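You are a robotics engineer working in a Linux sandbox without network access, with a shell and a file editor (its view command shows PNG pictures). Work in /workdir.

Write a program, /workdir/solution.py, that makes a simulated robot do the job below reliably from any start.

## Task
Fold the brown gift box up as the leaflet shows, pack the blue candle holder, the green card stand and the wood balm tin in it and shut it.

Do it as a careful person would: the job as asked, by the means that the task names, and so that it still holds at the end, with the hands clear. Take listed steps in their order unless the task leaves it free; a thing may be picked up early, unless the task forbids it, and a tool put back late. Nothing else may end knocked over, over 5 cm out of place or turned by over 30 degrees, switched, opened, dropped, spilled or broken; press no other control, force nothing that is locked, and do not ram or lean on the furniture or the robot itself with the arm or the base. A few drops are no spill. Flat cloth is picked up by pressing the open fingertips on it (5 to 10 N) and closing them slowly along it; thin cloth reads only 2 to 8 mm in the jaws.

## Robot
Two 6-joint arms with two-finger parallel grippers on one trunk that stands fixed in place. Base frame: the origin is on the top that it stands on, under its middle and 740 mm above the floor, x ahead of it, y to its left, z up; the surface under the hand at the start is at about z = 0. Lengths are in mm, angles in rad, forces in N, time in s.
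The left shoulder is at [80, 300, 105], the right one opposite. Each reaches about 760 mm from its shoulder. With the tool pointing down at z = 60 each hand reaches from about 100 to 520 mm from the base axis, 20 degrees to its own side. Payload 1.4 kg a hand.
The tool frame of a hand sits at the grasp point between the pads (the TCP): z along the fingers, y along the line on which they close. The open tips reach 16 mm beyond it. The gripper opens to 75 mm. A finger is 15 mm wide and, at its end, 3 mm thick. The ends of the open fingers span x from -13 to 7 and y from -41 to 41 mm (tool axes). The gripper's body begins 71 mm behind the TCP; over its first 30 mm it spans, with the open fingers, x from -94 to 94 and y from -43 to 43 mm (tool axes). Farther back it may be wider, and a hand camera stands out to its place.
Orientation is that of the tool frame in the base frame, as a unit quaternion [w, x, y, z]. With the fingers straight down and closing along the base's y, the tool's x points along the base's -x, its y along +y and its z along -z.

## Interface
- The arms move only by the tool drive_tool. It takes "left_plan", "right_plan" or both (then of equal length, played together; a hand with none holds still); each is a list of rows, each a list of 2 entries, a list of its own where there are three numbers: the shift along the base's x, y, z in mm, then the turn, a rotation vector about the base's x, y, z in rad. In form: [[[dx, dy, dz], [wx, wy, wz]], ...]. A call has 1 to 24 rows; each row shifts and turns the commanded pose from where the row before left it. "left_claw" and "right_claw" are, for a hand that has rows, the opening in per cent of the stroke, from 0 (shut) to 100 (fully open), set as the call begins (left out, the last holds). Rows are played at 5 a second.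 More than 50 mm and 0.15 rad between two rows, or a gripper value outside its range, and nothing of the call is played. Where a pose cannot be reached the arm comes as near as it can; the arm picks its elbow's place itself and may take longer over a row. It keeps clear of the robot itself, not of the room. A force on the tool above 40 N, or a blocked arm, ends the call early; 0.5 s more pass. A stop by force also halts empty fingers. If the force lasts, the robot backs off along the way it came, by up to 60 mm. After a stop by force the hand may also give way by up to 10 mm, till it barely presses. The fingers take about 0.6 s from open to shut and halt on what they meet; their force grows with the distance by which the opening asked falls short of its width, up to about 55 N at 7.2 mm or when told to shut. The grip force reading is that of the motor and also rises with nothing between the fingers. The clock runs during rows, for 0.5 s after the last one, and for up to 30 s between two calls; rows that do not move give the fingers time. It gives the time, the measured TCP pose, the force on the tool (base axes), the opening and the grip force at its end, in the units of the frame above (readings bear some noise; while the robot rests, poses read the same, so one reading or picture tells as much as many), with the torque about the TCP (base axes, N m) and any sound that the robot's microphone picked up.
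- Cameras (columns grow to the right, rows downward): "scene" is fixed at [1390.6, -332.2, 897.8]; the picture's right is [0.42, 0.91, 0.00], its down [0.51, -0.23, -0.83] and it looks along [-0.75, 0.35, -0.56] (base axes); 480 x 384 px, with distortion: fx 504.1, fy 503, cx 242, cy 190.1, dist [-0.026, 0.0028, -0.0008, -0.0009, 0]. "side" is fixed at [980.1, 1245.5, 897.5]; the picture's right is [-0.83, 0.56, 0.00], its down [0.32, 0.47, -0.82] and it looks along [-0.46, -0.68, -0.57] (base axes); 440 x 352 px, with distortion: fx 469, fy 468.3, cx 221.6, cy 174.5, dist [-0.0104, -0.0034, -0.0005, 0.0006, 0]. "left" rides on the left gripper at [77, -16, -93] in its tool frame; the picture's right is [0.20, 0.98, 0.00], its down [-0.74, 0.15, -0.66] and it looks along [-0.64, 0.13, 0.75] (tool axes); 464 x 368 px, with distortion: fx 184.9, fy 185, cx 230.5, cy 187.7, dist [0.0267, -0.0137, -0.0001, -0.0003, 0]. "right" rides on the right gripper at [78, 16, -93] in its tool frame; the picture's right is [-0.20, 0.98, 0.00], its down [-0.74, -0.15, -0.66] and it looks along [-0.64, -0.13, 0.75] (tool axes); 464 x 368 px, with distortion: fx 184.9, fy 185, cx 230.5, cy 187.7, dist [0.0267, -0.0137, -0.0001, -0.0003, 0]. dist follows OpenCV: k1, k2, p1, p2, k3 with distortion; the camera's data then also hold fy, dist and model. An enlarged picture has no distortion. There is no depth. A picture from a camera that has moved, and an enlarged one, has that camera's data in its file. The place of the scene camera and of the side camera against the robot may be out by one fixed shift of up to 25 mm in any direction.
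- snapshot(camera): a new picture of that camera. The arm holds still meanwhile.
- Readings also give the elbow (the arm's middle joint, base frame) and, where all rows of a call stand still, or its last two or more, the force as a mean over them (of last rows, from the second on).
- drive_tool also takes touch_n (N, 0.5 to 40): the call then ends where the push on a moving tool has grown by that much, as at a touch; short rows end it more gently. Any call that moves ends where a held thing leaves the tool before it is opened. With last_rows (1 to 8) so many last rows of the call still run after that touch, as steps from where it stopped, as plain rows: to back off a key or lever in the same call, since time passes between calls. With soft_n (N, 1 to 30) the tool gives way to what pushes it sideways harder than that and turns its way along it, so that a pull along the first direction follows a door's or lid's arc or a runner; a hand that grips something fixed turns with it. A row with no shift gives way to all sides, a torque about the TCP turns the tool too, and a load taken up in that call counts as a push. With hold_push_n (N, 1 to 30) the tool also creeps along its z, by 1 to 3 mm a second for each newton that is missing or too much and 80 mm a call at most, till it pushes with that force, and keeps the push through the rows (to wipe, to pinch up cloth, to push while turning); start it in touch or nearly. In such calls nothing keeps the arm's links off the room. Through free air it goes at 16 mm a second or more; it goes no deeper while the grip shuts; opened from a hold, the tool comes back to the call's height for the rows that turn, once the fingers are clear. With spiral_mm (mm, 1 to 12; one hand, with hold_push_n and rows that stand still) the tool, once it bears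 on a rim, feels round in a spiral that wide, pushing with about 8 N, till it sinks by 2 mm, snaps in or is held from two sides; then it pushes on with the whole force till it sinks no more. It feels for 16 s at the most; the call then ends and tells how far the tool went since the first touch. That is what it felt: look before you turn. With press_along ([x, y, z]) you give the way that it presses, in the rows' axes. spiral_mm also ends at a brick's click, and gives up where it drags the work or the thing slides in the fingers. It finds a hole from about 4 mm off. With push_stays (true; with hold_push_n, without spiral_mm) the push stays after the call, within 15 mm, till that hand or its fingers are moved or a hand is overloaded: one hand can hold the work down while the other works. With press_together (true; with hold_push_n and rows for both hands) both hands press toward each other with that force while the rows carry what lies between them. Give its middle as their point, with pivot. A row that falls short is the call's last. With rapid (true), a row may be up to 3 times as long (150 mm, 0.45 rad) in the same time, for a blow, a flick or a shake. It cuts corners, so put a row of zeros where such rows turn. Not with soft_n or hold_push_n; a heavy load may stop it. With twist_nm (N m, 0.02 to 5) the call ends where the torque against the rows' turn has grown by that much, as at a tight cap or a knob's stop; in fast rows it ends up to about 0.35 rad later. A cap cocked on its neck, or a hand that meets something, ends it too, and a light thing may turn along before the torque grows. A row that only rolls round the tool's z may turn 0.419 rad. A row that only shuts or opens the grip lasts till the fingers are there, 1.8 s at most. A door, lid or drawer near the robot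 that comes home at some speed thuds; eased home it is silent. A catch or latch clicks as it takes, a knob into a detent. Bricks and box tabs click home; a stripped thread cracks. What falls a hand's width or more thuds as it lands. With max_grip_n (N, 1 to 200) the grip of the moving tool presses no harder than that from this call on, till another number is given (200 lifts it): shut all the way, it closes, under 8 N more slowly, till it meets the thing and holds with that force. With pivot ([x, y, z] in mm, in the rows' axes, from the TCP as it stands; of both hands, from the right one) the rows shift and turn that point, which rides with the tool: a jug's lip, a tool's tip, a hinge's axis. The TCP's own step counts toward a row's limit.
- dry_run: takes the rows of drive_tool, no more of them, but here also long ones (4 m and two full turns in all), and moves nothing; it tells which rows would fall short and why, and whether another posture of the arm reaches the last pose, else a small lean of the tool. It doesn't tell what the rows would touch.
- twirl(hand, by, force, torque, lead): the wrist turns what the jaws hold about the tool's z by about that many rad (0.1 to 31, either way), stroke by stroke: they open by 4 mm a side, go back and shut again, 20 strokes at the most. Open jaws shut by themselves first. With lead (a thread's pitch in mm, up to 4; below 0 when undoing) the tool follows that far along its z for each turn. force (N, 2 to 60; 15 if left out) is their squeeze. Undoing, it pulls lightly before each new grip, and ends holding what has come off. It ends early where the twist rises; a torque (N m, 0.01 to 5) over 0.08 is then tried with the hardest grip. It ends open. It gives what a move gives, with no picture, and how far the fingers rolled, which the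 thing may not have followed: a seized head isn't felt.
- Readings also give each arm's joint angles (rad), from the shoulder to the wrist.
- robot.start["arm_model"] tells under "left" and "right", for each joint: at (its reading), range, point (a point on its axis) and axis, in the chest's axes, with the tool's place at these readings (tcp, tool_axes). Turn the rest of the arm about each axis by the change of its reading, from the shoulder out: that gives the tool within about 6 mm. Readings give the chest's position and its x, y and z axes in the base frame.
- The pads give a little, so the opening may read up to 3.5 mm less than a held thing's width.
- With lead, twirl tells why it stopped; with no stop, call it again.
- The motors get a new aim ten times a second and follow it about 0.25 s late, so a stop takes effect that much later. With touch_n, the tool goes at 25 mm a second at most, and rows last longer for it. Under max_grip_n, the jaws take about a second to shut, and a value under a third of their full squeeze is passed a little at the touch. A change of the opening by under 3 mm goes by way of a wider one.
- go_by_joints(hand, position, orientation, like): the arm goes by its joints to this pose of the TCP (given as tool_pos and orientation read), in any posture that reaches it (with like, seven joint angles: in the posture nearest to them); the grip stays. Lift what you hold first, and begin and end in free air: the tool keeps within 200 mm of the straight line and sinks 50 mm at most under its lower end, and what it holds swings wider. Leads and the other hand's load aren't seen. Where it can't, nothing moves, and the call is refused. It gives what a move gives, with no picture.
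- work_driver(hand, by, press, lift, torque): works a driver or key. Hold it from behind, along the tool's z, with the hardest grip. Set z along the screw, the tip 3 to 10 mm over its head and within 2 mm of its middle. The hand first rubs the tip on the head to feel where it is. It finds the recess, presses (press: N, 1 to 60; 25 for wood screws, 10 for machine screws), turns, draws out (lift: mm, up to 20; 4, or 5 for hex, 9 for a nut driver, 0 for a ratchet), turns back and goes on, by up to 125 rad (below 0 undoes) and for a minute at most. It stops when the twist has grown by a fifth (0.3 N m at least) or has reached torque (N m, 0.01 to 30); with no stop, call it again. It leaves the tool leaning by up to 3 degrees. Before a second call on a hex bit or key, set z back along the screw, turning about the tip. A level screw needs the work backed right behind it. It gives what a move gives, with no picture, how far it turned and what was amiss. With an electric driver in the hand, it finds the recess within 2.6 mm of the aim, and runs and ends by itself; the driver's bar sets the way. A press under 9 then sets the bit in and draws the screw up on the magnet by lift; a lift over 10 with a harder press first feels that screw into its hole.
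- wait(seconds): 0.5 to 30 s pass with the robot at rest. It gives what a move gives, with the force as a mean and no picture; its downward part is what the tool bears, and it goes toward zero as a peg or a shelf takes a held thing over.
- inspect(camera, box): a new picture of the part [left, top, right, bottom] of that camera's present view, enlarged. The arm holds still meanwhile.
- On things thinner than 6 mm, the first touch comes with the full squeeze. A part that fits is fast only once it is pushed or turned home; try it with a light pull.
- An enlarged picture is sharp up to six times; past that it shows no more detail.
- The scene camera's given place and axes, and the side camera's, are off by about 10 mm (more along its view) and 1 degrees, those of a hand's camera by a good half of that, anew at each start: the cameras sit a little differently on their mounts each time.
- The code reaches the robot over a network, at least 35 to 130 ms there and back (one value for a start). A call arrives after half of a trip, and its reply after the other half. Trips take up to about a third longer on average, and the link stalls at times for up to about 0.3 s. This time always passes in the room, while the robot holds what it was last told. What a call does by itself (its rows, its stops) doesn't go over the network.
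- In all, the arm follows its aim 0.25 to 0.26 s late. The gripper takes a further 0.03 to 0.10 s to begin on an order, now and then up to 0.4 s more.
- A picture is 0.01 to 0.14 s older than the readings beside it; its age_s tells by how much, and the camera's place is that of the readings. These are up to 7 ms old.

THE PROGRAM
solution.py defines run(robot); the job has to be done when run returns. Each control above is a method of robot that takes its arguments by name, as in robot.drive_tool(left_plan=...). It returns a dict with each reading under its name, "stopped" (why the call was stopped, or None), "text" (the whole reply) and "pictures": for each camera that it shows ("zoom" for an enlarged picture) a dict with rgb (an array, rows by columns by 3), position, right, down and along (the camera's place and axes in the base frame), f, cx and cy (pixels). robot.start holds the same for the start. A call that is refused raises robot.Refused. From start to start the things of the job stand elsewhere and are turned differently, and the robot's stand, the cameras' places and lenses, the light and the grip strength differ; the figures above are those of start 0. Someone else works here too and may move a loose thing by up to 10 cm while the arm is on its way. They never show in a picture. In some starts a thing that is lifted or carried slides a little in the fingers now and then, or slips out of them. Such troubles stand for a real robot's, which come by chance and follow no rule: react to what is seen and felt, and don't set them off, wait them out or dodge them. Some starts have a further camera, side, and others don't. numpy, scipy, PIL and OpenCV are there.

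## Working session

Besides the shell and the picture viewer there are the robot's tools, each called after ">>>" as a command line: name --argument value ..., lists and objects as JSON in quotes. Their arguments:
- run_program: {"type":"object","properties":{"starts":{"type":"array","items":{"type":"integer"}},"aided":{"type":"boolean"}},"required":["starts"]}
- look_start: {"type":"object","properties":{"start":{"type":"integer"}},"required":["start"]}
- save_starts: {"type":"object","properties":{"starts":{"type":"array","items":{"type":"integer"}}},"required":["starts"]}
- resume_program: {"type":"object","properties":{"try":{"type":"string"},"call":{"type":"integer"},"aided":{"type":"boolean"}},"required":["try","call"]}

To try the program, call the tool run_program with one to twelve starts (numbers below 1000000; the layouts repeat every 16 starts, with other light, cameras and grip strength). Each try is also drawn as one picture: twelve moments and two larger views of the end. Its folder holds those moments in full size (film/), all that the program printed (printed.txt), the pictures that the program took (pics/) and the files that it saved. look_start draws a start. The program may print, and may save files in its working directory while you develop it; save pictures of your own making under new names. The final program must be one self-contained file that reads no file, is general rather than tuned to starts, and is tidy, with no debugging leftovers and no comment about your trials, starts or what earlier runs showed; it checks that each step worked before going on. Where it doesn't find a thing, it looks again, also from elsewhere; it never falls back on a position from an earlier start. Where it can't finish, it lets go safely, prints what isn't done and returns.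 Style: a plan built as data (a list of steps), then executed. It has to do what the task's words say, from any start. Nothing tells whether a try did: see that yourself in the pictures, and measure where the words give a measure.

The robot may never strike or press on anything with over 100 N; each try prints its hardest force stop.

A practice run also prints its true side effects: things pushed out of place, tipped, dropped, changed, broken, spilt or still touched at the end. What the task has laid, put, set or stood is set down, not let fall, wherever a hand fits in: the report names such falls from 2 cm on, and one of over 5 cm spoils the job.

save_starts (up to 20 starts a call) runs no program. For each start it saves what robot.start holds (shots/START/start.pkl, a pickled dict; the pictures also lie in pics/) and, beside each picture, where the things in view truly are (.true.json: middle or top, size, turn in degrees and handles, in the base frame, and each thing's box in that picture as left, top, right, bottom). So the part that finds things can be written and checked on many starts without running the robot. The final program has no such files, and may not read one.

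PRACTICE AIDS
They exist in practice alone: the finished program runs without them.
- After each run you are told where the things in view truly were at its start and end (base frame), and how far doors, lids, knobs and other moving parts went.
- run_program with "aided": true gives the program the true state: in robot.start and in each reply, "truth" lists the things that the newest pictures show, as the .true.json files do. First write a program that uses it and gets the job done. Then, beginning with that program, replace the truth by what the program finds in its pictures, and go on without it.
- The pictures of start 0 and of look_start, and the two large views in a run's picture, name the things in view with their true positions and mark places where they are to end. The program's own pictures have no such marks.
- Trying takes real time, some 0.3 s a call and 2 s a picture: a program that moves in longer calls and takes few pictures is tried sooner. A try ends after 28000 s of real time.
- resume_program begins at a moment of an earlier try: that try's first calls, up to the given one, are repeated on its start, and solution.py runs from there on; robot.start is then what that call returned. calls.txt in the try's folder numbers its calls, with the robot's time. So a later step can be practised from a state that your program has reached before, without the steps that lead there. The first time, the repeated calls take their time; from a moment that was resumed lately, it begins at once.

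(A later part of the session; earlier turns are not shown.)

```bash
cd /workdir; cat src/60_fold.py
```

```text
# ---------------------------------------------------------------- folding

# Places (x, y, heading) where the hands reach each part of the work, and ways there that clear the tray and the leaflet.
FRONT_PLACE = (368, 325, -103)
TO_FRONT_PLACE = [(428, 255, 0), (550, 250, -15), (560, 270, -30), (545, 305, -45), (510, 320, -60),
                  (420, 320, -90), FRONT_PLACE]
LID_PLACE = (240, 228, -145)
TO_LID_PLACE = [(330, 240, -120), LID_PLACE]
PACKING_PLACE = (322, 218, -172)


def tips(crease, angle, out, off=0, roll=90, pitch=0):
    """The tool in line with a panel folded by an angle, its tips so far out from the crease."""
    return (crease @ turn(Y, 90 - angle) @ shift(off, 0, out) @ turn(X, pitch) @ turn(Z, roll)
            @ shift(z=TIP) @ DOWN)


def pointing(position, along, edge, corner=0):
    """The tool with its tips at a point, its fingers along one direction and their straight edge toward another."""
    across = unit(cross(along, edge))
    return pose(position, np.array([cross(across, unit(along)), across, unit(along)]).T) @ shift(-corner, 0, -TIP)


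def on_hem(front, top, inner, out):
    """The u and z of a point on the outer face of the inner wall."""
    hem = Carton((0, 0, 0)).folded({"front": front, "top": top, "inner": inner})
    return carry(hem.crease("inner"), (out, 0, -CARD / 2))[::2]


class Folder(Watcher):
    """Folds the blank up. Card springs back, so each crease is bent well past where it is to stay."""

    pinned = None

    def easiest(self, choices, poses):
        """The first choice whose poses the left arm reaches with ease, or else the best one."""
        return max(choices, key=lambda choice: min(13, *map(self.hands.arms[LEFT].room, poses(*choice))))

    def crease(self, name, alongs, lean=55):
        """Pinches a flap between its crease and its edge, and leans it over."""
        hands, rest, inside = self.hands, max(0, self.carton.folds[name]), 5
        span = depth(name) * cos(rest) + inside
        # A flap that stands up well is clamped between the pads; a low one is only held by its edge.
        width, down = (14, (0, 0, -13)) if rest > 35 else (span - 2, (0, 0, -14.5))
        crease = self.carton.crease(name, 0) @ shift(-inside, 0, CARD / 2)
        along, roll = self.easiest([(a, r) for a in alongs for r in (90, -90)], lambda a, r: [
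            tips(crease @ shift(y=a), angle, 0, span / 2, r) for angle in (87, 90 + lean)])

        def at(angle, opening, out=0):
            return tips(crease @ shift(y=along), 90 + angle, out, opening / 2, roll)

        hands.swing(LEFT, at(-2.5, span + 7, 66), span + 7)
        hands.move(LEFT, at(-2.5, span + 7, 5), pace=20)
        hands.settle(LEFT)
        hands.move(LEFT, at(-2.5, span + 7), force=down, pace=4)
        hands.move(LEFT, *[at(-2.5, w) for w in np.linspace(span, width, 4)], force=down, claw=0, max_grip_n=30)
        hands.move(LEFT, *[at(angle, width) for angle in stages(0, 25, 4)], force=down)
        back = 25
        if rest > 20 or hands.arms[LEFT].opening > depth(name) - 14:
            hands.move(LEFT, *[at(angle, width) for angle in stages(25, lean, 5)], force=down)
            self.carton.folds[name] = 70 if rest > 35 else rest + 21
            back = max(0, 0.57 * (rest + lean - 12) - rest)
            hands.move(LEFT, *[at(angle, width) for angle in stages(lean, back, 7)], force=down)
        hands.move(LEFT, at(back, width, 2))
        hands.move(LEFT, at(back, span, 4), claw=span + 14, max_grip_n=200)
        hands.move(LEFT, at(back, span, 25), at(0, span, 66))

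    def hold_wall(self, walls, places=()):
        """Takes whichever of some standing walls can best be held on the way through some places."""
        def at(name, along, roll, place=self.carton.place, out=24, off=0):
            return tips(Carton(place).crease(name) @ shift(y=along), 90, out, off, roll)

        hands = self.hands
        hold = self.easiest([(name, along, roll) for name, along in walls for roll in (90, -90)],
                            lambda *hold: [at(*hold, place) for place in (self.carton.place, *places)])
        overhang = depth(hold[0]) * cos(self.carton.folds[hold[0]])
        hands.swing(LEFT, at(*hold, out=70, off=0.7 * overhang), 34 + overhang / 2)
        hands.move(LEFT, at(*hold, off=0.7 * overhang), pace=15)
        hands.move(LEFT, at(*hold, out=25), claw=0, pace=5)
        hands.grasp(LEFT, "wall", 0.8, 13)
        hands.move(LEFT, at(*hold, out=26.5))

    def release_wall(self):
        self.hands.move(LEFT, self.hands.goals[LEFT] @ shift(z=1.5))
        self.hands.claw(LEFT, 34)
        self.hands.move(LEFT, self.hands.goals[LEFT] @ shift(z=-45))

    def slide(self, places):
        """Slides the carton, which the left hand holds, along the table."""
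        hands = self.hands
        hold, path = inverse(self.carton.frame) @ hands.goals[LEFT], []
        for start, end in zip([self.carton.place, *np.array(places)], np.array(places)):
            parts = stages(0, 1, 1 / (1e-6 + np.abs((end - start) / [14, 14, 4]).max()))
            path += [on_table(*start + part * (end - start)) @ hold for part in parts]
        try:
            hands.move(LEFT, *path, carrying=True)
        finally:
            frame = hands.goals[LEFT] @ inverse(hold)
            self.carton.place = np.array([*frame[:2, 3], bearing(frame[:, 0])])

    def away_from(self, place):
        """How far the carton is from a place; a degree counts as 2.5 mm."""
        x, y, heading = self.carton.place - place
        return np.linalg.norm([x, y, 2.5 * wrapped(heading)])

    def right_side(self, name):
        self.hold_wall([(name, 0)])
        self.release_wall()

    def bring(self, way):
        """Takes the carton by a wall and slides it along what is left of a way."""
        way = way[np.argmin([self.away_from(place) for place in way]):]
        self.carton.place[2] = way[0][2] + wrapped(self.carton.place[2] - way[0][2])
        self.unpin()
        self.hold_wall([(name, along) for name in ("side+", "side-") if self.carton.folds[name] > 45
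                        for along in (0, 35, -35)], way)
        self.slide(way)
        self.release_wall()

    def draw_out(self):
        """The left hand holds down what lies over the blank's rim, while the right one draws the blank away."""
        hands, carton = self.hands, self.carton
        away = carton.way(*unit(self.overlap * [-1, -1, 0]))
        beyond = on_table(*(carton.at(*self.overlap) - 22 * away)[:2], bearing(away))
        pin, ahead = tips(beyond, 108, 5, 0, -90), hands.arms[LEFT].held((250, 260, 130))
        grip = tips(carton.crease("side-", 0) @ shift(y=20), 65, 22, 0, 90, 20)
        hands.swing(LEFT, ahead, 0)
        hands.swing(LEFT, shift(z=110) @ pin)
        try:
            hands.swing(RIGHT, grip @ shift(z=-50), 36)
            hands.move(RIGHT, grip, pace=15)
            hands.move(LEFT, shift(z=20) @ pin, pace=15)
            hands.move(LEFT, pin, force=(0, 0, -12), pace=5)
            hands.grasp(RIGHT, "side", 0.8, 13)
            hands.move(RIGHT, shift(z=2) @ grip, pose(110 * away + 2 * Z) @ grip, pace=10, carrying=True)
            carton.place[:2] += 110 * away[:2]
            self.overlap = None
        finally:
            hands.let_go(RIGHT)
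            hands.park(RIGHT)
            hands.move(LEFT, shift(z=110) @ pin, pace=15)
            hands.swing(LEFT, ahead)

    def from_front(self, u, v, z, tilt, opening=0, roll=-90):
        """The right tool as it comes from the front, its lower fingertip at a place on the carton."""
        return (self.carton.frame @ shift(u, v, z) @ turn(Y, tilt) @ shift(-opening / 2 - 3, 0, TIP)
                @ turn(Z, roll) @ DOWN)

    def from_above(self, u, v, z, lean=0, opening=0):
        """The left tool with its jaws along the carton, its hinder fingertip at a place on it."""
        return tips(self.carton.frame @ shift(u, v, z), 90 + lean, 0, opening / 2)

    def pin(self, v, force=10):
        """Holds the carton down at its front with the right hand."""
        hands = self.hands
        u, z, tilt = (62, 52, 78) if self.carton.folds["front"] > 75 else (168, 3, 52)
        if self.pinned != v:
            hands.rise(RIGHT, 80)
            hands.swing(RIGHT, self.from_front(max(u, 140), v, 80, tilt), 0)
            hands.move(RIGHT, self.from_front(u, v, z + 10, tilt), pace=20)
        hands.move(RIGHT, self.from_front(u, v, z, tilt) if self.pinned != v else hands.goals[RIGHT],
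                   force=(0, 0, -force), pace=5)
        self.pinned = v

    def unpin(self):
        was_on_wall, self.pinned = self.pinned and self.carton.folds["front"] > 75, None
        if was_on_wall:
            tool = self.hands.goals[RIGHT]
            self.hands.move(RIGHT, shift(z=10) @ tool, pose(self.carton.way(130, 0, 25)) @ tool)
        self.hands.park(RIGHT)

    def let_go(self):
        self.hands.let_go(LEFT)
        self.hands.let_go(RIGHT)
        with suppress(Trouble):
            self.hands.park(LEFT)
        with suppress(Trouble):
            self.unpin()

    def press_side(self, name):
        """Presses a side far over with the fingertips, so that it springs back to upright."""
        hands, crease = self.hands, self.carton.crease(name, 0) @ shift(y=-25 * PANELS[name][2][1])

        def on(angle, roll):
            return tips(crease @ turn(Y, -angle) @ shift(42, 0, -CARD / 2) @ turn(Y, angle), 90, 0, 3, roll)

        def pressing(angles, force):
            return [(on(angle, roll), -crease[:3, :3] @ [np.interp(angle, (60, 110, 160), (0, 3, force / 3)), 0,
                                                         np.interp(angle, (90, 130, 160), (0, 4, force))])
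                    for angle in angles]

        roll, = self.easiest([(90,), (-90,)], lambda r: [on(60, r), on(160, r)])
        start, force = min(55, self.carton.folds[name] - 20), 15
        self.pin(-40)
        hands.swing(LEFT, shift(z=45) @ on(start, roll), 0)
        hands.move(LEFT, on(start, roll))
        hands.move(LEFT, *pressing([*stages(start, 130, 8), *stages(130, 160, 5)], force))
        for _ in range(4):
            force += np.clip(0.6 * (33 - np.linalg.norm(hands.arms[LEFT].force)), -3, 1.5)
            try:
                hands.move(LEFT, *pressing([145, 130, 125, 132, *stages(132, 160, 4)], force))
            except Trouble:
                force -= 4
                self.pin(-40)
        hands.move(LEFT, *pressing(stages(150, 75, 7), 8), shift(z=30) @ on(70, roll))
        self.carton.folds[name] = 85

    def turn_ear(self, name, goal=166):
        """Takes an ear by its upper edge and turns it in about its crease."""
        hands, carton, side = self.hands, self.carton, PANELS[name][0]
        end, sign = PANELS[name][2][0], PANELS[side][2][1]

        def at(angle, flip, upright=91, up=0, off=0):
            ear = carton.folded({side: upright}).panel(name, angle)
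            return ear @ pose([end * (118 + 6 * flip), sign * (116 + TIP + up), CARD / 2 - off],
                              squared_up([flip * end * X, flip * end * sign * Z, -sign * Y]))

        start, flip = self.easiest([(max(a, carton.folds[name]), f) for a in (-10, 0, 10, 20) for f in (-1, 1)],
                                   lambda a, f: [at(angle, f) for angle in (a, 90, goal)])
        gap, upright = depth(name) * sin(start - carton.folds[name]), (carton.folds[side] + 90) / 2
        self.pin(50 if name == "front ear-" else -40)
        hands.swing(LEFT, at(start, flip, upright, 38, 0.7 * gap), 28 + gap)
        hands.move(LEFT, at(start, flip, upright, 0, 0.7 * gap), pace=15)
        hands.move(LEFT, at(start, flip), claw=0, pace=6)
        hands.grasp(LEFT, "ear", 0.8, 6)
        hands.move(LEFT, *[at(angle, flip) for angle in stages(start, goal, 7.3)])
        hands.move(LEFT, *[at(angle, flip) for angle in stages(goal, 95, 7.3)])
        hands.claw(LEFT, 28)
        hands.move(LEFT, at(90, flip, up=45))
        carton.folds[name] = 85

    def sweep_ear(self, name):
        """Sweeps a back ear round against its side with the fingertips."""
        hands, carton = self.hands, self.carton
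        end, sign = PANELS[name][2][0], PANELS[PANELS[name][0]][2][1]
        hinge = carton.at(*PANELS[name][1], 25)

        def onward(angle):
            return carton.way(-end * sin(angle), -sign * cos(angle), 0)

        def at(angle):
            lean = np.interp(angle, (0, 90, 180), (0, 0, 14 * (sign > 0)))
            edge = sign * onward(np.clip(angle - 90, *sorted((0, 90 * sign))))
            return pointing(hinge + 38 * onward(angle - 90) - 4.5 * onward(angle),
                            sin(lean) * onward(angle) - cos(lean) * Z, edge, 2)

        start = carton.folds[name] - 30
        hands.swing(LEFT, shift(z=50) @ at(start), 0)
        self.pin(-45)
        hands.move(LEFT, at(start), pace=20)
        hands.move(LEFT, *[(at(a), onward(a) * (1.5 if a < 170 else 3)) for a in stages(start, 176, 7)])
        hands.move(LEFT, *[at(a) for a in stages(176, 72, 7)], shift(z=50) @ at(72))
        carton.folds[name] = 90

    def reach_under_front(self):
        """Lifts the carton a little, so that the right fingers can slip under the inner wall."""
        hands = self.hands
        self.pinned = None
        hands.rise(RIGHT, 70)
        hands.swing(RIGHT, self.from_front(230, -45, 75, 45), 0)
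        self.hold_wall([("side+", -30)])
        hold, frame = hands.goals[LEFT], self.carton.frame
        hands.move(LEFT, frame @ turn(Y, -2.6, np.array([-280, 0, 0])) @ inverse(frame) @ hold, carrying=True)
        hands.move(RIGHT, *[self.from_front(u, -45, z, 45) for u, z in ((230, 45), (200, 7), (170, 5))], pace=12)
        hands.move(LEFT, shift(z=1.5) @ hold)
        self.release_wall()

    def roll_front(self):
        """Raises the front wall and rolls the inner wall over the front ears."""
        hands = self.hands

        def pushing(front, top, inner, tilt, way, force):
            u, z = on_hem(front, top, inner, 28)
            return (self.from_front(u + 3 * cos(tilt), -45, z - 3 * sin(tilt), tilt),
                    self.carton.way(-sin(way), 0, cos(way)) * force)

        def on_ears(z, roll):
            ends = [carry(self.carton.crease(ear), (46, 0, 0)) for ear in ("back ear+", "back ear-")]
            middle = np.mean(ends, 0)
            return tips(on_table(*middle[:2], bearing(ends[0] - ends[1]) - 90), 90, z, 0, roll) @ shift(2)

        self.reach_under_front()
        self.look("front")
        hands.swing(LEFT, self.from_above(-30, 0, 70, 20), 0)
        hands.move(LEFT, self.from_above(-30, 0, 9, 20))
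        hands.move(LEFT, self.from_above(-30, 0, 4, 20), force=self.carton.way(2, 0, -22), pace=4)
        hands.move(RIGHT, *[pushing(angle, 7, 7, 50, angle + 14, 1.5) for angle in stages(0, 88, 10)], pace=12)
        hands.move(RIGHT, pushing(91, 22, 12, 55, 140, 4), pushing(91, 42, 10, 55, 165, 4), pace=8)

        # Pressing on the back ears holds the sides upright, so that the front ears lie low.
        roll, = self.easiest([(0,), (180,)], lambda r: [on_ears(40, r)])
        hands.move(LEFT, self.from_above(-30, 0, 9, 20), self.from_above(-30, 0, 75, 20))
        hands.swing(LEFT, on_ears(75, roll), OPEN)
        hands.move(LEFT, on_ears(50, roll))
        hands.move(LEFT, on_ears(41, roll), force=(0, 0, -13), pace=4)
        hands.move(RIGHT, pushing(89, 18, 8, 55, 130, 2), pace=8)
        hands.move(RIGHT, pushing(90, 42, 10, 55, 165, 4), pushing(90, 60, 10, 55, 175, 5), pace=8)
        hands.move(RIGHT, pushing(89, 78, 10, 55, 180, 5), pushing(89, 85, 20, 55, 180, 6), pace=6)
        hands.move(LEFT, on_ears(75, roll))

        # The left jaws take the roll over and close on it.
        hands.swing(LEFT, self.from_above(0, 27, 85, 10, 48), 48)
        hands.move(LEFT, self.from_above(47, 27, 60, 3, 48))
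        hands.move(LEFT, self.from_above(47, 27, 41, 3, 48), force=(0, 0, -6), pace=6)
        hands.move(LEFT, self.from_above(50, 27, 35, 0, 36), force=(0, 0, -6), pace=6, claw=36)
        hands.move(RIGHT, hands.goals[RIGHT] @ shift(z=-150))
        for inner in (50, 60):
            u, z = on_hem(89, 88, inner, 31)
            hands.move(LEFT, self.from_above(u, 27, z, 0, 85 - u), claw=85 - u, force=(0, 0, -4), pace=6)
        self.carton.folds.update(front=90, top=70, inner=106)
        self.drive_tabs()

    def lock_front(self):
        self.unpin()
        self.hands.swing(LEFT, self.from_above(44, 27, 70, 0, 46), 46)
        self.hands.move(LEFT, self.from_above(44, 27, 25, 0, 46), pace=10)
        self.drive_tabs()

    def drive_tabs(self):
        """The left jaws squeeze the double wall flat while the right hand presses its tabs into the slots."""
        hands = self.hands
        hands.move(LEFT, self.from_above(54, 27, 8, 0, 31), claw=31, force=(0, 0, -2), pace=5)
        hands.move(LEFT, self.from_above(77, 27, 7, 0, 10), claw=0, pace=4)
        hands.grasp(LEFT, "double wall", 6, 16)
        self.pin(-45, 19)
        hands.claw(LEFT, 0, 9)
        hands.claw(LEFT, 40)
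        hands.move(LEFT, self.from_above(62, 27, 76, 0, 40), self.from_above(0, 27, 90, 10, 40))
        self.pin(-45)
        self.carton.folds.update(top=93, inner=86)

    def on_wing(self, back, pitch=5, out=16):
        folds = self.carton.folds
        lid = self.carton.folded({"back": back, "lid": folds["lid"] + (back - folds["back"]) / 20})
        return tips(lid.crease("wing-", 0) @ shift(y=10), 72, out, 0, -90, pitch)

    def hold_wing(self, pitch=5):
        """Takes the lid by a wing, and slides the box to where it is packed and shut."""
        back = self.carton.folds["back"]
        self.hands.swing(LEFT, self.on_wing(back, pitch, 66), 40)
        self.hands.move(LEFT, self.on_wing(back, pitch), pace=15)
        self.hands.grasp(LEFT, "wing", 0.8, 6)
        if self.away_from(PACKING_PLACE) > 24:
            self.carton.place[2] = PACKING_PLACE[2] + wrapped(self.carton.place[2] - PACKING_PLACE[2])
            self.slide([PACKING_PLACE])

    def raise_back(self):
        """Stands the back wall up by a wing of the lid, while the right hand holds the floor down."""
        hands = self.hands
        self.unpin()
        self.hold_wing()
        pin = pointing(self.carton.at(35, 5, 3), self.carton.way(-0.05, -0.55, -1), self.carton.way(1, 0, 0))
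        hands.swing(RIGHT, shift(z=90) @ pin, 0)
        hands.move(RIGHT, shift(z=8) @ pin, pace=20)
        hands.move(RIGHT, pin, force=(0, 0, -13), pace=4)
        hands.move(LEFT, *[self.on_wing(a) for a in stages(self.carton.folds["back"], 73, 5)], carrying=True)
        hands.move(LEFT, *[self.on_wing(a) for a in stages(73, 32, 6)], carrying=True)
        hands.move(RIGHT, shift(z=8) @ pin, shift(z=90) @ pin)
        self.unpin()
        hands.claw(LEFT, 28)
        hands.move(LEFT, self.on_wing(32, out=66))
        self.carton.folds["back"] = 21
```

```bash
cd /workdir; cat src/40_move.py src/50_look.py; cat dev/harness.py; cat e t
```

```text
# ---------------------------------------------------------------- moving

PARKED = {LEFT: ((420, 480, 160), 20), RIGHT: ((330, -280, 170), 25)}


class Hands:
    """Moves the two arms to true poses."""

    def __init__(self, robot):
        self.robot = robot
        self.arms = {side: Arm(robot.start, side) for side in (LEFT, RIGHT)}
        self.goals = {side: arm.true_tool() for side, arm in self.arms.items()}
        self.clicks = 0

    def call(self, control, **arguments):
        try:
            reply = getattr(self.robot, control)(**arguments)
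        except self.robot.Refused as refusal:
            raise Trouble(f"the robot refused a move: {refusal}") from refusal
        for arm in self.arms.values():
            arm.take(reply)
        self.clicks += "".join(re.findall("heard:.*", reply["text"])).count("click")
        return reply

    def wait(self, seconds=0.5):
        self.call("wait", seconds=seconds)

    def drive(self, paths, claws, options):
        plans = {side + "_claw": min(100.0, 100 * opening / OPEN)
                 for side, opening in claws.items() if opening is not None}
        for side, path in paths.items():
            tools = [self.arms[side].forward(joints) for joints in [self.arms[side].aim] + path]
            plans[side + "_plan"] = [difference(a, b).reshape(2, 3).tolist() for a, b in zip(tools, tools[1:])]
        reply = self.call("drive_tool", **plans, **options)
        for side, path in paths.items():
            self.arms[side].aim = path[-1]
        return reply

    def play(self, paths, claws=None, carrying=False, **options):
        """Plays lists of motor angles, a row each. Card that leaves a hand that is not carrying it is no trouble."""
        count = max(map(len, paths.values()))
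        paths = {side: path + path[-1:] * (count - len(path)) for side, path in paths.items()}
        for first in range(0, count, 24):
            reply = self.drive({side: path[first:first + 24] for side, path in paths.items()}, claws or {}, options)
            stop = reply["stopped"] or "".join(re.findall(".*out of reach", reply["text"]))
            if not stop:
                continue
            played = first + max([int(row) - 1 for row in re.findall(r"row (\d+)", stop)] + [0])
            rests = {side: paths.get(side, [])[played:] or [arm.aim] for side, arm in self.arms.items()}
            for side in self.arms if reply["stopped"] else paths:
                self.arms[side].aim = self.arms[side].joints
            if carrying or "held thing" not in stop:
                self.goals = {side: arm.true_tool() for side, arm in self.arms.items()}
                raise Trouble(stop)
            self.play({side: self.rows(side, self.arms[side].aim, rest[0], 40) + rest[1:]
                       for side, rest in rests.items()}, claws, **options)
            return

    def rows(self, side, start, end, pace):
        """Motor angles from one posture to another, in rows of at most so many mm."""
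        arm, count = self.arms[side], 1
        while True:
            path = [start + (end - start) * i / count for i in range(count + 1)]
            tools = [arm.forward(joints) for joints in path]
            steps = np.array([difference(a, b) for a, b in zip(tools, tools[1:])]).reshape(-1, 2, 3)
            excess = (np.linalg.norm(steps, axis=2) / [pace, 0.145]).max()
            if excess <= 1:
                return path[1:]
            count = int(count * excess) + 1

    def route(self, side, targets, force=(0, 0, 0), pace=35):
        """Rows along straight lines through poses, each alone or paired with the force to exert there."""
        arm, path, last = self.arms[side], [self.arms[side].aim], self.goals[side]
        for target in targets:
            target, push = target if isinstance(target, tuple) else (target, force)
            step = difference(last, target)
            count = int(max(np.linalg.norm(step[:3]) / (0.9 * pace), np.linalg.norm(step[3:]) / 0.13)) + 1
            for i in range(1, count + 1):
                path += self.rows(side, path[-1], arm.order(advance(last, step * i / count), path[-1], push), pace)
            last = target
        self.goals[side] = last
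        return path[1:]

    def move(self, side, *targets, claw=None, force=(0, 0, 0), pace=35, **options):
        self.play({side: self.route(side, targets, force, pace)}, {side: claw}, **options)

    def swing(self, side, target, claw=None):
        """Goes to a pose by the joints."""
        arm = self.arms[side]
        path = self.rows(side, arm.aim, arm.order(target, arm.home), 45)
        self.goals[side] = target
        self.play({side: path}, {side: claw}, max_grip_n=200)

    def claw(self, side, opening, force=200):
        self.play({side: [self.arms[side].aim] * (2 if opening else 5)}, {side: opening}, max_grip_n=force)

    def grasp(self, side, what, least, most, force=200):
        """Shuts the jaws and checks by their opening that they hold the thing."""
        self.claw(side, 0, force)
        if not least <= self.arms[side].opening <= most:
            raise Trouble(f"the {side} hand missed the {what}")

    def lag(self, side):
        """How far something holds the fingertips above their goal."""
        return (carry(self.arms[side].true_tool(), TIP * Z) - carry(self.goals[side], TIP * Z))[2]

    def settle(self, side):
        """Nudges the joints of a free hand over the last bit, on which their friction has stopped them."""
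        arm = self.arms[side]
        self.play({side: [arm.aim + np.clip(arm.aim - arm.joints, -0.025, 0.025)] * 3 + [arm.aim]})

    def park(self, side):
        parked = self.arms[side].held(*PARKED[side])
        if np.abs(self.goals[side] - parked).max() > 1:
            self.rise(side, 110)
            self.swing(side, parked, OPEN)
            self.align(side)

    def rise(self, side, height):
        if self.goals[side][2, 3] < height - 1:
            self.move(side, shift(z=height - self.goals[side][2, 3]) @ self.goals[side])

    def let_go(self, side):
        """Frees a hand from whatever it touches, as far as it can."""
        arm = self.arms[side]
        with suppress(Trouble):
            self.move(side, shift(z=6) @ arm.true_tool())
            self.move(side, shift(z=6) @ self.goals[side], claw=(arm.opening + 22) * (arm.opening > 1), max_grip_n=200)
            self.move(side, self.goals[side] @ shift(z=-50), pace=15)
        with suppress(Trouble):
            self.rise(side, 110)

    def align(self, side):
        """Rows are relative and their sum drifts near the joints' ends; this sets the aim anew, in free air."""
        arm = self.arms[side]
        tool = arm.forward(arm.aim)
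        self.call("go_by_joints", hand=side, position=tool[:3, 3].tolist(), like=np.insert(arm.aim, 2, 0).tolist(),
                  orientation=np.roll(Rotation.from_matrix(tool[:3, :3]).as_quat(), 1).tolist())


# ---------------------------------------------------------------- looking

# Postures (position, lean out, lean aside, roll) that show the work area and bend every joint differently.
SURVEY = {
    LEFT: [((460, 370, 170), 25, -40, -90), ((410, 300, 130), 0, 20, -115), ((300, 220, 130), 10, 40, -105),
           ((340, 210, 110), 30, 0, -40), ((450, 240, 140), 15, 25, 5), ((470, 270, 140), 15, 5, -5),
           ((330, 380, 110), 30, -35, 50), ((340, 240, 120), 15, -45, 100), ((400, 180, 90), -5, -15, 110),
           ((350, 310, 100), 30, 15, 50), ((460, 130, 150), 25, 40, 85), ((380, 280, 110), 55, 0, 110)],
    RIGHT: [((310, 130, 180), 50, 35, 90), ((540, 120, 170), 50, 35, 90), ((290, 190, 160), 30, 30, 75),
            ((380, 140, 120), 20, -5, 80), ((280, 170, 90), 20, -30, 65), ((350, 190, 100), 35, -25, 60),
            ((440, 120, 120), 50, 45, -90), ((320, 80, 170), 30, 35, -110), ((320, 100, 160), 15, 10, -110),
            ((370, 200, 200), 45, -25, -105), ((320, 120, 140), 65, -10, -95), ((320, 90, 150), 75, 40, -110)],
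}
# Pairs of postures (lean out, lean aside, roll) from which the left hand looks; the later ones are second looks.
LOOKOUTS = [[(12, -8, -70), (12, 12, 70)], [(8, -18, -40), (8, 22, 40)], [(14, 10, -95), (14, -8, 95)]]


LOCKED_FOLDS = ["front", "top", "inner", "side+", "side-", "front ear+", "front ear-"]
LID_SLANTS = [(22, 2), (36, 5), (80, 52), (84, 65), (86, 78), (90, 90)]  # how the back wall and the lid may rest
GOOD_SHARE = 0.53


class Watcher:
    """Keeps track of the carton."""

    def __init__(self, robot):
        self.hands = Hands(robot)
        self.carton = None
        self.watched = None
        self.overlap = None  # where on the blank something lies over its rim

    @property
    def locked(self):
        """Whether both tabs have been heard to click home."""
        return self.hands.clicks >= 2

    def picture(self, side):
        self.hands.wait()
        return HandView(self.hands.robot.snapshot(camera=side)["pictures"][side], self.hands.arms[side])

    def survey(self):
        """Finds the flat blank, and learns from it where the hands truly are."""
        hands, views = self.hands, []
        for side, postures in SURVEY.items():
            for posture in postures:
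                hands.swing(side, hands.arms[side].held(*posture), OPEN)
                views.append(self.picture(side))
            hands.park(side)
        blank = self.learn(views)
        again = locate(self.views_of(blank.at(-20, 0, 20), LOOKOUTS[0]), blank)
        if again.share < GOOD_SHARE or np.linalg.norm(again.carton.place - blank.place) > 5:
            raise Trouble("the blank has moved")
        self.carton, covered = blank, overlaid(views, blank)
        if len(covered) > 5:
            self.overlap = carry(inverse(blank.frame), np.median(covered, 0))

    def learn(self, views):
        def matches(blank, views):
            return [Match([view], blank, camera=(14, 0.04)) for view in views]

        blank = max(blank_candidates(views), key=lambda blank: sum(m.count for m in matches(blank, views[:12:2])))
        good = [(view, match) for view, match in zip(views, matches(blank, views)) if match.share > GOOD_SHARE]
        arms = list(self.hands.arms.values())
        if any(sum(view.arm is arm for view, _ in good) < 7 for arm in arms):
            raise Trouble("too few pictures show the blank")
        return calibrate(arms, good, blank)

    def lookout(self, target, posture):
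        """The left tool where its camera sees a point well clear of the fingers."""
        arm = self.hands.arms[LEFT]
        tool = arm.held(target, *posture)
        return pose(target - carry(tool @ arm.mount @ turn(X, 20), 260 * Z)) @ tool

    def views_of(self, target, postures):
        hands, views = self.hands, []
        tools = [self.lookout(np.array(target), posture) for posture in postures]
        for tool in sorted(tools, key=lambda tool: np.linalg.norm(difference(hands.goals[LEFT], tool)[3:])):
            hands.swing(LEFT, tool, OPEN)
            if not views:
                hands.align(LEFT)
            views.append(self.picture(LEFT))
        return views

    def fit(self, views, names):
        guess = self.carton.folded(dict.fromkeys(LOCKED_FOLDS * self.locked, 89.5))
        loose = [name for name in NAMES[1:] if not (self.locked and name in LOCKED_FOLDS) and (
            name in names or abs(guess.folds[name]) > 3 or "ear" in name and guess.folds[PANELS[name][0]] > 75)]
        slants = LID_SLANTS if "lid" in names else []
        return measure(views, [guess] + [guess.folded(dict(zip(LONG_FOLDS, s))) for s in slants], loose, names)

    def look(self, *names, doubt=False):
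        """Measures the carton anew, the named panels above all; in doubt it looks again from elsewhere."""
        middles = [self.carton.crease(name)[:3, 3] for name in names or ["floor"]]
        target = (self.carton.at(-20, 0, 40) + np.mean(middles, 0)) / 2
        bent = [*names, *(name for name, angle in self.carton.folds.items() if angle > 15)]
        views, match = [], None
        for postures in LOOKOUTS:
            try:
                views += self.views_of(target, postures)
            except Trouble:
                self.hands.let_go(LEFT)
            if len(views) > 2 * doubt:
                match = self.fit(views, bent if len(views) > 2 else names)
                if match.share > GOOD_SHARE:
                    break
        if not match or match.share < 0.35:
            raise Trouble("the box is not to be seen")
        self.carton, self.watched = match.carton, names


"""development harness: run = make(...).  out.txt: a line an attempt; trace.txt: a line a call; data.pkl: pictures + truth; state.pkl: for resume"""
import os; os.environ['OMP_NUM_THREADS']=os.environ['OPENBLAS_NUM_THREADS']='1'
import sys,pickle,traceback,time,shutil,copy
import sol
from sol import *
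from spy import SH
cv2.setNumThreads(1)
I=lambda v:' '.join('%.0f'%x for x in v)
def short(k): return k.replace('front ear','fe').replace('back ear','be').replace('side','s').replace('wing','w')
def where(n=2): return ' '.join([f'{f.name}:{f.lineno}' for f in traceback.extract_stack() if f.filename.endswith('sol.py') and f.name not in('execute','attempt','<lambda>','play','drive','call','move','swing','claw','wait')][:n])
def stream(path):
    with open(path,'rb') as f:
        while True:
            try: yield pickle.load(f)
            except EOFError: return
class Spy:
    def __init__(s,robot):
        s.r=robot;s.start=robot.start;s.Refused=robot.Refused;s.f=open('out.txt','w');s.tr=open('trace.txt','w');s.job=None;s.t=0;s.n=0
        s.folds={};s.place=None;s.tilt=0;s.things={};s.shown={};s.note(robot.start);s.G=np.eye(4)
    def p(s,*a): print(*a,file=s.f,flush=True);print('#',*a,file=s.tr,flush=True)
    def note(s,r):
        s.fresh=set()
        for t in r.get('truth') or []:
            s.things[t['name']]=t;k=SH.get(t['name'][15:])
            if 'moves' in t and k: s.folds[k]=t['now'];s.fresh.add(k)
            if t['name']=='brown gift box': s.place=np.array([*t['centre'][:2],wrapped(t['yaw']-90)]);s.tilt=t['tilt']
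    def state(s,shown,tol=1.5):
        if s.place is None: return ''
        ch={k:v for k,v in sorted(s.folds.items()) if abs(v-shown.get(k,0))>tol};shown.update(ch)
        return f"| {I(s.place)}{' t%d'%s.tilt if s.tilt else ''} "+' '.join(f'{short(k)}={v:.0f}' for k,v in ch.items())
    def truth(s):
        if s.place is None: return None
        F=s.G@on_table(*s.place);return Carton([*F[:2,3],bearing(F[:,0])]).folded(s.folds)
    def __getattr__(s,n):
        def f(**k):
            r=getattr(s.r,n)(**k);s.n+=1;s.note(r);s.t=r.get('t',s.t)
            if r.get('pictures'): s.pic=list(r['pictures'].values())[0]
            return r
        return f
def pack(p): return {**p,'rgb':cv2.imencode('.png',np.asarray(p['rgb']))[1]}
def unpack(p): return {**p,'rgb':cv2.imdecode(p['rgb'],1)}
def make(vision='truth',last=99,src=None,at=None,first=None,film=(),patch=None,each=None,limit=2100):
    def run(robot):
        g=Spy(robot);t0=time.time();shutil.copy(sol.__file__,'sol_used.py');data=open('data.pkl','wb');states=open('state.pkl','wb');shots=open('film.pkl','wb');shown={};cams={}
        def dump(f,x): pickle.dump(x,f);f.flush()
        def zoom(tag):
            for cam in('scene','side'):
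                try:
                    if cam not in cams: cams[cam]=View(robot.snapshot(camera=cam)['pictures'][cam]);g.n+=1
                except robot.Refused: continue
                v=cams[cam];p=g.truth().at(-20,0,50);(x,y),(H,W)=v.pixels(p),v.rgb.shape[:2];a=min(210*v.focal[0]/np.linalg.norm(p-v.frame[:3,3]),W/2-1);b=a*H/W;x=np.clip(x,a,W-a);y=np.clip(y,b,H-b)
                g.inspect(camera=cam,box=[int(round(q)) for q in(x-a,y-b,x+a,y+b)]);dump(shots,(tag,cam,pack(g.pic)))
        def call(H,control,**k):
            r=Hands.call(H,control,**k)
            if time.time()-t0>limit or g.tilt>40 or g.things.get('red t-shirt',{'centre':[-99]})['centre'][0]>40: raise RuntimeError('guard')
            if control!='wait':
                o=f'{g.n} {g.t:.0f} {where()}';M=(j.carton.frame if j.carton else np.eye(4))[:3,:3].T
                for h,A in H.arms.items():
                    if h+'_plan' in k or 'hand' in k: o+=f" {h[0].upper()} {I(M@(carry(A.true_tool(),16*Z)-carry(H.goals[h],16*Z)))} F {I(M@A.force)} o{A.opening:.0f}"
                bad=[l[:110] for l in r['text'].split('\n') if 'out of reach' in l or l.startswith('stopped') or 'heard' in l]
                print(o,g.state(g.shown),*bad,file=g.tr,flush=True)
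                if bad and 'click' not in bad[0]: g.p('  !!',g.n,where(),*[b.replace('out of reach, approached as far as the arm can','') for b in bad])
                if 'draw_out' in where(1) and control!='wait': g.p('  draw',o[:90],g.things.get('red t-shirt',{}).get('centre'))
                if any(f in where(3) for f in film) and 'look' not in where(3): zoom(f'{g.n} {where(1)}')
            return r
        class H2(Hands): pass
        H2.call=call
        def diff(c):
            t=g.truth()
            if t is None: return ''
            e=c.place-t.place;e[2]=wrapped(e[2]);bad={short(k):round(c.folds[k]-t.folds[k]) for k in t.folds if abs(c.folds[k]-t.folds[k])>7}
            return f' ERR {I(e)} {bad}' if np.abs(e/[3.5,3.5,1.6]).max()>1 or bad else ''
        class J(Job):
            def picture(s,side,*a):
                v=Job.picture(s,side,*a);v.raw=(side,pack(g.pic),v.joints,{h:(A.joints,A.opening) for h,A in s.hands.arms.items()});return v
            def log(s,kind,views,*a): dump(data,dict(kind=kind,where=where(),n=g.n,step=s.step,args=a,views=[v.raw for v in views],prior=copy.deepcopy(s.carton),truth=g.truth(),G=g.G,things={k:t for k,t in g.things.items() if 'gift' not in k},arms=s.hands.arms))
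            def learn(s,views):
                s.log('learn',views);t=g.truth()
                if vision=='truth':
                    M=[Match([v],t,camera=(12,.04)) for v in views];c=calibrate(list(s.hands.arms.values()),[(v,m) for v,m in zip(views,M) if m.share>.55],t);g.p('shares',I([100*m.share for m in M]))
                else: c=Job.learn(s,views)
                if t is not None:
                    g.p('gauge',(c.place-t.place).round(1))
                    if np.abs(c.place-t.place).max()<15: g.G=on_table(*c.place[:2],(c.place[2]+t.place[2])/2)@inverse(t.frame)
                return c
            def fit(s,views,names,*a):
                s.log('fit',views,names,*a)
                if vision=='truth': return type('M',(),dict(carton=g.truth(),share=1))
                m=Job.fit(s,views,names,*a)
                if m.share<.58: g.p(f'  share {g.n} {m.share:.2f} {m.count}',diff(m.carton))
                return m
            def fit_lid(s,views):
                s.log('fit',views,());m=Job.fit_lid(s,views)
                if m.share<.5 or diff(m.carton): g.p(f'  glance {g.n} {m.share:.2f} {m.count}',diff(m.carton))
                return m
        def sight2(thing,views,*a):
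            j.log('find',views,thing.name,*a);s=sight(thing,views,*a);t=g.things.get(thing.name)
            if t:
                p=carry(g.G,t['centre'])
                if (not s and len(views)>1) or s and (s.score<.66 or np.hypot(s.x-p[0],s.y-p[1])>6): g.p('  sight',g.n,thing.name,len(views),I(p),s and f'{s.score:.2f} {I([s.x-p[0],s.y-p[1]])}')
            elif not s: g.p('  not seen',g.n,thing.name)
            return s
        sol.sight=sight2
        if src:
            st=[e for e in stream(f'/workdir/runs/{src}/state.pkl') if e['n']==at][0];j=J.__new__(J);vars(j).update(st['job']);j.hands=H2.__new__(H2);vars(j.hands).update(st['hands'],robot=g)
            g.G,g.n,g.folds,g.things=st['G'],at,{**st['folds'],**g.folds},{**st['things'],**g.things};start=st['index'] if first is None else first;shown.update(g.folds)
        else: j=J(g);j.hands.__class__=H2;start=0
        if patch: patch(j,g)
        real=sol.attempt
        def attempt(job,step):
            job.step=i=[id(x) for x in PLAN].index(id(step));c=time.process_time()
            if each: each(job,step,g)
            try: return real(job,step)
            finally:
                k=job.carton
                g.p(f'{i} {step.what[:22]} n{g.n} t{g.t:.0f} c{time.process_time()-c:.0f}',g.state(shown)+diff(k) if g.place is not None and k else k and f"{I(k.place)} "+' '.join(f'{short(n)}={k.folds[n]:.0f}' for n in step.watched))
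                dump(states,dict(n=g.n,index=i,G=g.G,folds=g.folds,things=g.things,job={a:b for a,b in vars(job).items() if a!='hands'},hands={a:b for a,b in vars(job.hands).items() if a!='robot'}))
        sol.attempt=attempt;sol.print=lambda *a:g.p('  >',*[str(x)[:120] for x in a])
        try:
            left=execute(j,PLAN[:last],start);g.p('LEFT UNDONE '+left[0].what if left else 'DONE')
        except Exception:
            e=traceback.format_exc().split('\n');g.p(*[l[-45:] for l in e if 'File' in l][2:],e[-2])
        g.p('real',round(time.time()-t0),'cpu',round(time.process_time()))
    return run
#!/bin/bash
# only the exceptions of a run
cd /workdir; n=${1:-$(ls -d runs/* | tail -1 | cut -c6-8)}; for d in runs/${n}*; do echo "== $d steps: $(grep -oE '^[0-9]+ ' $d/out.txt | uniq -c | awk '{printf "%s ", ($1>1?$2"x"$1:$2)}')"; grep -E "^ |ERR|^[A-Zr]" $d/out.txt | grep -vE "ERR -?[0-3] -?[0-3] -?[012] .'(flap|fe.)': -?([0-9]|1[0-2]).$" | grep -v "^  draw" | grep -v "held thing left.*measured\|  > .*stopped" | sed -E 's/^([0-9]+) ([a-z]+) .* (n[0-9]+) t[0-9]+ c[0-9]+ /\1 \2 \3 /; s/stopped in row [0-9]+ //; s/the force on the tool passed its limit at//; s/\(the reading.*//; s/; *the tool backed.*//' | cut -c1-150; done; true
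#!/bin/bash
# ./t RUN first last [all]
awk -v a=$2 -v b=$3 -v all=$4 '$1>=a && $1<=b && $1!="#" && (all || $0!~/ look:/)' /workdir/runs/$1/trace.txt | sed 's/ [a-z_]*:/ :/2' | cut -c1-160
```

```bash
cd /workdir; ./e 069 | head -80; grep -n "^18 \|^24 \|^25 " runs/069_*/out.txt | cut -c1-170
```

```text
== runs/069_start128 steps: 0 1x3 3 4x2 5 6 7 8 9 10 12 14 15 16 17x2 18x2 19x2 20 21x2 22 23 24 25x3 
  !! 95 crease:992 (left hand):  40 N 
17 crease n531 | 228 229 -138 w+=62 ERR -4 1 0 {}
  sight 656 wood balm tin 1 513 -38 14 None
  > pack the blue candle holder: the left hand missed the blue candle holder
  sight 694 wood balm tin 1 513 -38 14 None
  sight 725 blue candle holder 1 298 179 13 None
  sight 756 blue candle holder 1 298 179 13 None
  sight 756 green card stand 1 315 252 13 None
  sight 770 wood balm tin 2 359 188 13 0.65 -2 1
23 pack n777 | 310 219 -171  ERR -2 -0 -1 {'flap': -15}
  glance 793 0.67 229  ERR -0 -1 0 {'flap': -7, 'w-': -21}
  glance 811 0.35 148  ERR 1 -3 1 {'back': 10, 'lid': 9, 'flap': -7, 'w-': 8}
  glance 820 0.41 113  ERR -3 -2 -0 {'flap': -7, 'w-': 92}
LEFT UNDONE press the lid shut
real 1942 cpu 86
== runs/069_start130 steps: 0 1x2 3 4x3 5 6 7 8 9 10 12 14 15 16 17x2 18x3 19x2 20 21 22 23 24 
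  !! 173 crease:992 (left hand):  40 N 
  sight 684 green card stand 1 272 -9 14 None
  sight 684 wood balm tin 1 189 9 14 None
  sight 715 blue candle holder 1 296 181 13 None
  sight 746 blue candle holder 1 296 181 13 None
  sight 746 green card stand 1 318 254 13 None
24 bring n845 | 297 224 -178 back=90 flap=89 lid=91 w+=103 w-=88 ERR -2 -3 0 {'w+': -9, 'w-': 17}
DONE
real 1794 cpu 73
== runs/069_start131 steps: 0 1x2 2 3 
3 turn n191 | 386 321 -103 s-=87 ERR -14 3 0 {'s-': -25}
real 502 cpu 14
== runs/069_start137 steps: 0 1x2 3 4x2 5 6 7 8 9 10 12 14 15 16 17x2 18x3 19x2 20 21 22 23 24 
  sight 659 blue candle holder 1 331 -19 14 0.65 2 -1
  sight 659 wood balm tin 1 500 -0 14 None
  sight 690 blue candle holder 1 295 181 13 None
  sight 721 blue candle holder 1 295 181 13 None
  sight 721 green card stand 1 315 254 13 None
24 bring n810 | 311 220 -179 back=90 flap=90 lid=90 w+=103 w-=88 ERR -1 -1 1 {'flap': -14, 'w-': 19}
DONE
real 1717 cpu 71
== runs/069_start139 steps: 0 1x2 3 4x2 5 6 7 8 9 10 12 14 15 16 17x2 18x3 19x2 20 21 22 23 24 
  sight 641 wood balm tin 1 436 -13 14 None
  sight 672 blue candle holder 1 294 183 13 None
  sight 703 blue candle holder 1 294 183 13 None
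  sight 703 green card stand 1 312 254 13 None
23 pack n724 | 327 215 -172  ERR -1 -1 0 {'flap': -14}
  glance 753 0.72 387  ERR 1 -1 1 {'flap': -7, 'w+': 8}
  share 792 0.54 347  ERR -2 -0 1 {'w-': 18}
24 bring n792 | 310 223 -179 back=90 flap=90 lid=90 w+=103 w-=88 ERR -2 -0 1 {'w-': 18}
DONE
real 1712 cpu 72
== runs/069_start140 steps: 0 1x2 3 4x2 5 6 7 8 9 10 12 14 15 16 17x2 18x3 19x2 20 21 22 23 24 
  sight 644 wood balm tin 1 481 -26 14 None
  sight 675 blue candle holder 1 296 183 13 None
  sight 706 blue candle holder 1 296 183 13 None
  sight 706 green card stand 1 315 254 13 None
24 bring n795 | 313 225 -177 back=90 flap=90 lid=90 w+=103 w-=88 ERR -1 -2 -0 {'w-': 16}
DONE
real 1743 cpu 71
== runs/069_start145 steps: 0 1x3 3 4x3 5 6 7 8 9 10 12 14 15 16 17x2 18x3 19x3 20 21 22 23 24 
  !! 95 crease:992 (left hand):  40 N 
  !! 205 crease:992 (left hand):  40 N 
  sight 721 green card stand 1 296 -2 14 None
  sight 721 wood balm tin 1 211 -1 14 None
  sight 752 blue candle holder 1 295 179 13 None
  sight 783 blue candle holder 1 295 179 13 None
  sight 783 green card stand 1 314 253 13 None
  glance 820 0.53 258  ERR 2 -0 -1 {'flap': -8, 'w+': 9}
24 bring n882 | 293 224 -178 back=89 be-=90 flap=88 lid=92 w+=103 w-=88 ERR 0 -1 0 {'flap': -19, 'w-': 18}
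DONE
real 1838 cpu 79
== runs/069_start148 steps: 0 1x2 3 4x3 5 6 7 8 9 10 12 14 15 16 17x2 18x4 19x3 20 21 22 23 24 
  !! 173 crease:992 (left hand):  40 N 
  sight 722 green card stand 1 280 -11 14 None
  sight 722 wood balm tin 1 195 -7 14 None
21 pack n743 | 315 213 -172  ERR -0 -1 1 {'flap': -14}
  sight 753 blue candle holder 1 295 178 13 None
22 pack n774 | 316 213 -172  ERR -1 -2 1 {'flap': -16}
  sight 784 blue candle holder 1 295 178 13 None
  sight 784 green card stand 1 313 253 13 None
23 pack n805 | 316 213 -172  ERR -1 -2 1 {'flap': -17}
  glance 821 0.68 206  ERR 7 -1 1 {'flap': -8}
runs/069_start128/out.txt:26:18 crease the second wing n556 t896 c3 | 226 229 -138 w-=21
runs/069_start128/out.txt:27:18 crease the second wing n574 t926 c1 | 220 236 -140 w-=55
runs/069_start128/out.txt:46:24 bring the lid down, wi n845 t1339 c7 | 295 225 -180 back=88 flap=87 lid=92 w+=102 w-=-20
runs/069_start128/out.txt:47:25 press the lid shut n869 t1381 c3 | 295 225 -180 
runs/069_start128/out.txt:48:25 press the lid shut n893 t1422 c3 | 295 225 -180 
runs/069_start128/out.txt:49:25 press the lid shut n917 t1464 c3 | 295 225 -180 
runs/069_start130/out.txt:23:18 crease the second wing n566 t925 c3 | 223 226 -142 w-=19
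runs/069_start130/out.txt:24:18 crease the second wing n584 t954 c1 | 223 226 -142 w-=41
runs/069_start130/out.txt:25:18 crease the second wing n602 t983 c1 | 221 223 -141 w-=70
runs/069_start130/out.txt:37:24 bring the lid down, wi n845 t1354 c8 | 297 224 -178 back=90 flap=89 lid=91 w+=103 w-=88 ERR -2 -3 0 {'w+': -9, 'w-': 17}
runs/069_start137/out.txt:22:18 crease the second wing n540 t876 c3 | 239 218 -147 w-=17
runs/069_start137/out.txt:23:18 crease the second wing n558 t905 c1 | 234 221 -148 w-=42
runs/069_start137/out.txt:24:18 crease the second wing n576 t933 c1 | 232 217 -148 w-=67
runs/069_start137/out.txt:37:24 bring the lid down, wi n810 t1288 c8 | 311 220 -179 back=90 flap=90 lid=90 w+=103 w-=88 ERR -1 -1 1 {'flap': -14, 'w-': 19}
runs/069_start139/out.txt:22:18 crease the second wing n523 t859 c2 | 241 222 -145 w-=20
runs/069_start139/out.txt:23:18 crease the second wing n541 t889 c1 | 234 227 -145 w-=47
runs/069_start139/out.txt:24:18 crease the second wing n559 t918 c2 | 231 224 -145 w-=66
runs/069_start139/out.txt:40:24 bring the lid down, wi n792 t1283 c8 | 310 223 -179 back=90 flap=90 lid=90 w+=103 w-=88 ERR -2 -0 1 {'w-': 18}
runs/069_start140/out.txt:23:18 crease the second wing n526 t870 c2 | 243 220 -142 w-=19
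runs/069_start140/out.txt:24:18 crease the second wing n544 t901 c1 | 242 220 -142 w-=42
runs/069_start140/out.txt:25:18 crease the second wing n562 t930 c1 | 242 215 -141 w-=66
runs/069_start140/out.txt:36:24 bring the lid down, wi n795 t1294 c7 | 313 225 -177 back=90 flap=90 lid=90 w+=103 w-=88 ERR -1 -2 -0 {'w-': 16}
runs/069_start145/out.txt:28:18 crease the second wing n585 t925 c3 | 231 219 -142 w-=16
runs/069_start145/out.txt:29:18 crease the second wing n603 t954 c1 | 231 219 -142 w-=40
runs/069_start145/out.txt:30:18 crease the second wing n621 t983 c1 | 228 216 -141 w-=70
runs/069_start145/out.txt:48:24 bring the lid down, wi n882 t1378 c10 | 293 224 -178 back=89 be-=90 flap=88 lid=92 w+=103 w-=88 ERR 0 -1 0 {'flap': -19, 'w-': 18}
runs/069_start148/out.txt:24:18 crease the second wing n552 t877 c2 | 235 221 -143 
runs/069_start148/out.txt:25:18 crease the second wing n570 t906 c1 | 234 220 -143 w-=16
runs/069_start148/out.txt:26:18 crease the second wing n588 t934 c1 | 234 220 -142 w-=41
runs/069_start148/out.txt:27:18 crease the second wing n606 t963 c1 | 231 215 -142 w-=66
runs/069_start148/out.txt:45:24 bring the lid down, wi n883 t1376 c8 | 293 223 -175 back=90 be-=90 flap=89 lid=91 w+=103 w-=88 ERR -0 -2 -0 {'flap': -13, 'w+': -8, 'w-': 
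runs/069_start149/out.txt:23:18 crease the second wing n536 t871 c4 | 242 223 -143 
runs/069_start149/out.txt:25:18 crease the second wing n555 t903 c1 | 243 218 -145 w-=23
runs/069_start149/out.txt:26:18 crease the second wing n573 t931 c1 | 238 228 -144 w-=69
runs/069_start149/out.txt:38:24 bring the lid down, wi n786 t1260 c9 | 302 216 173 back=26 lid=2 w+=103
runs/069_start149/out.txt:39:24 bring the lid down, wi n848 t1357 c6 | 322 217 179 back=90 flap=90 lid=90 w-=88 ERR -1 -1 -1 {'w+': -10, 'w-': 16}
```

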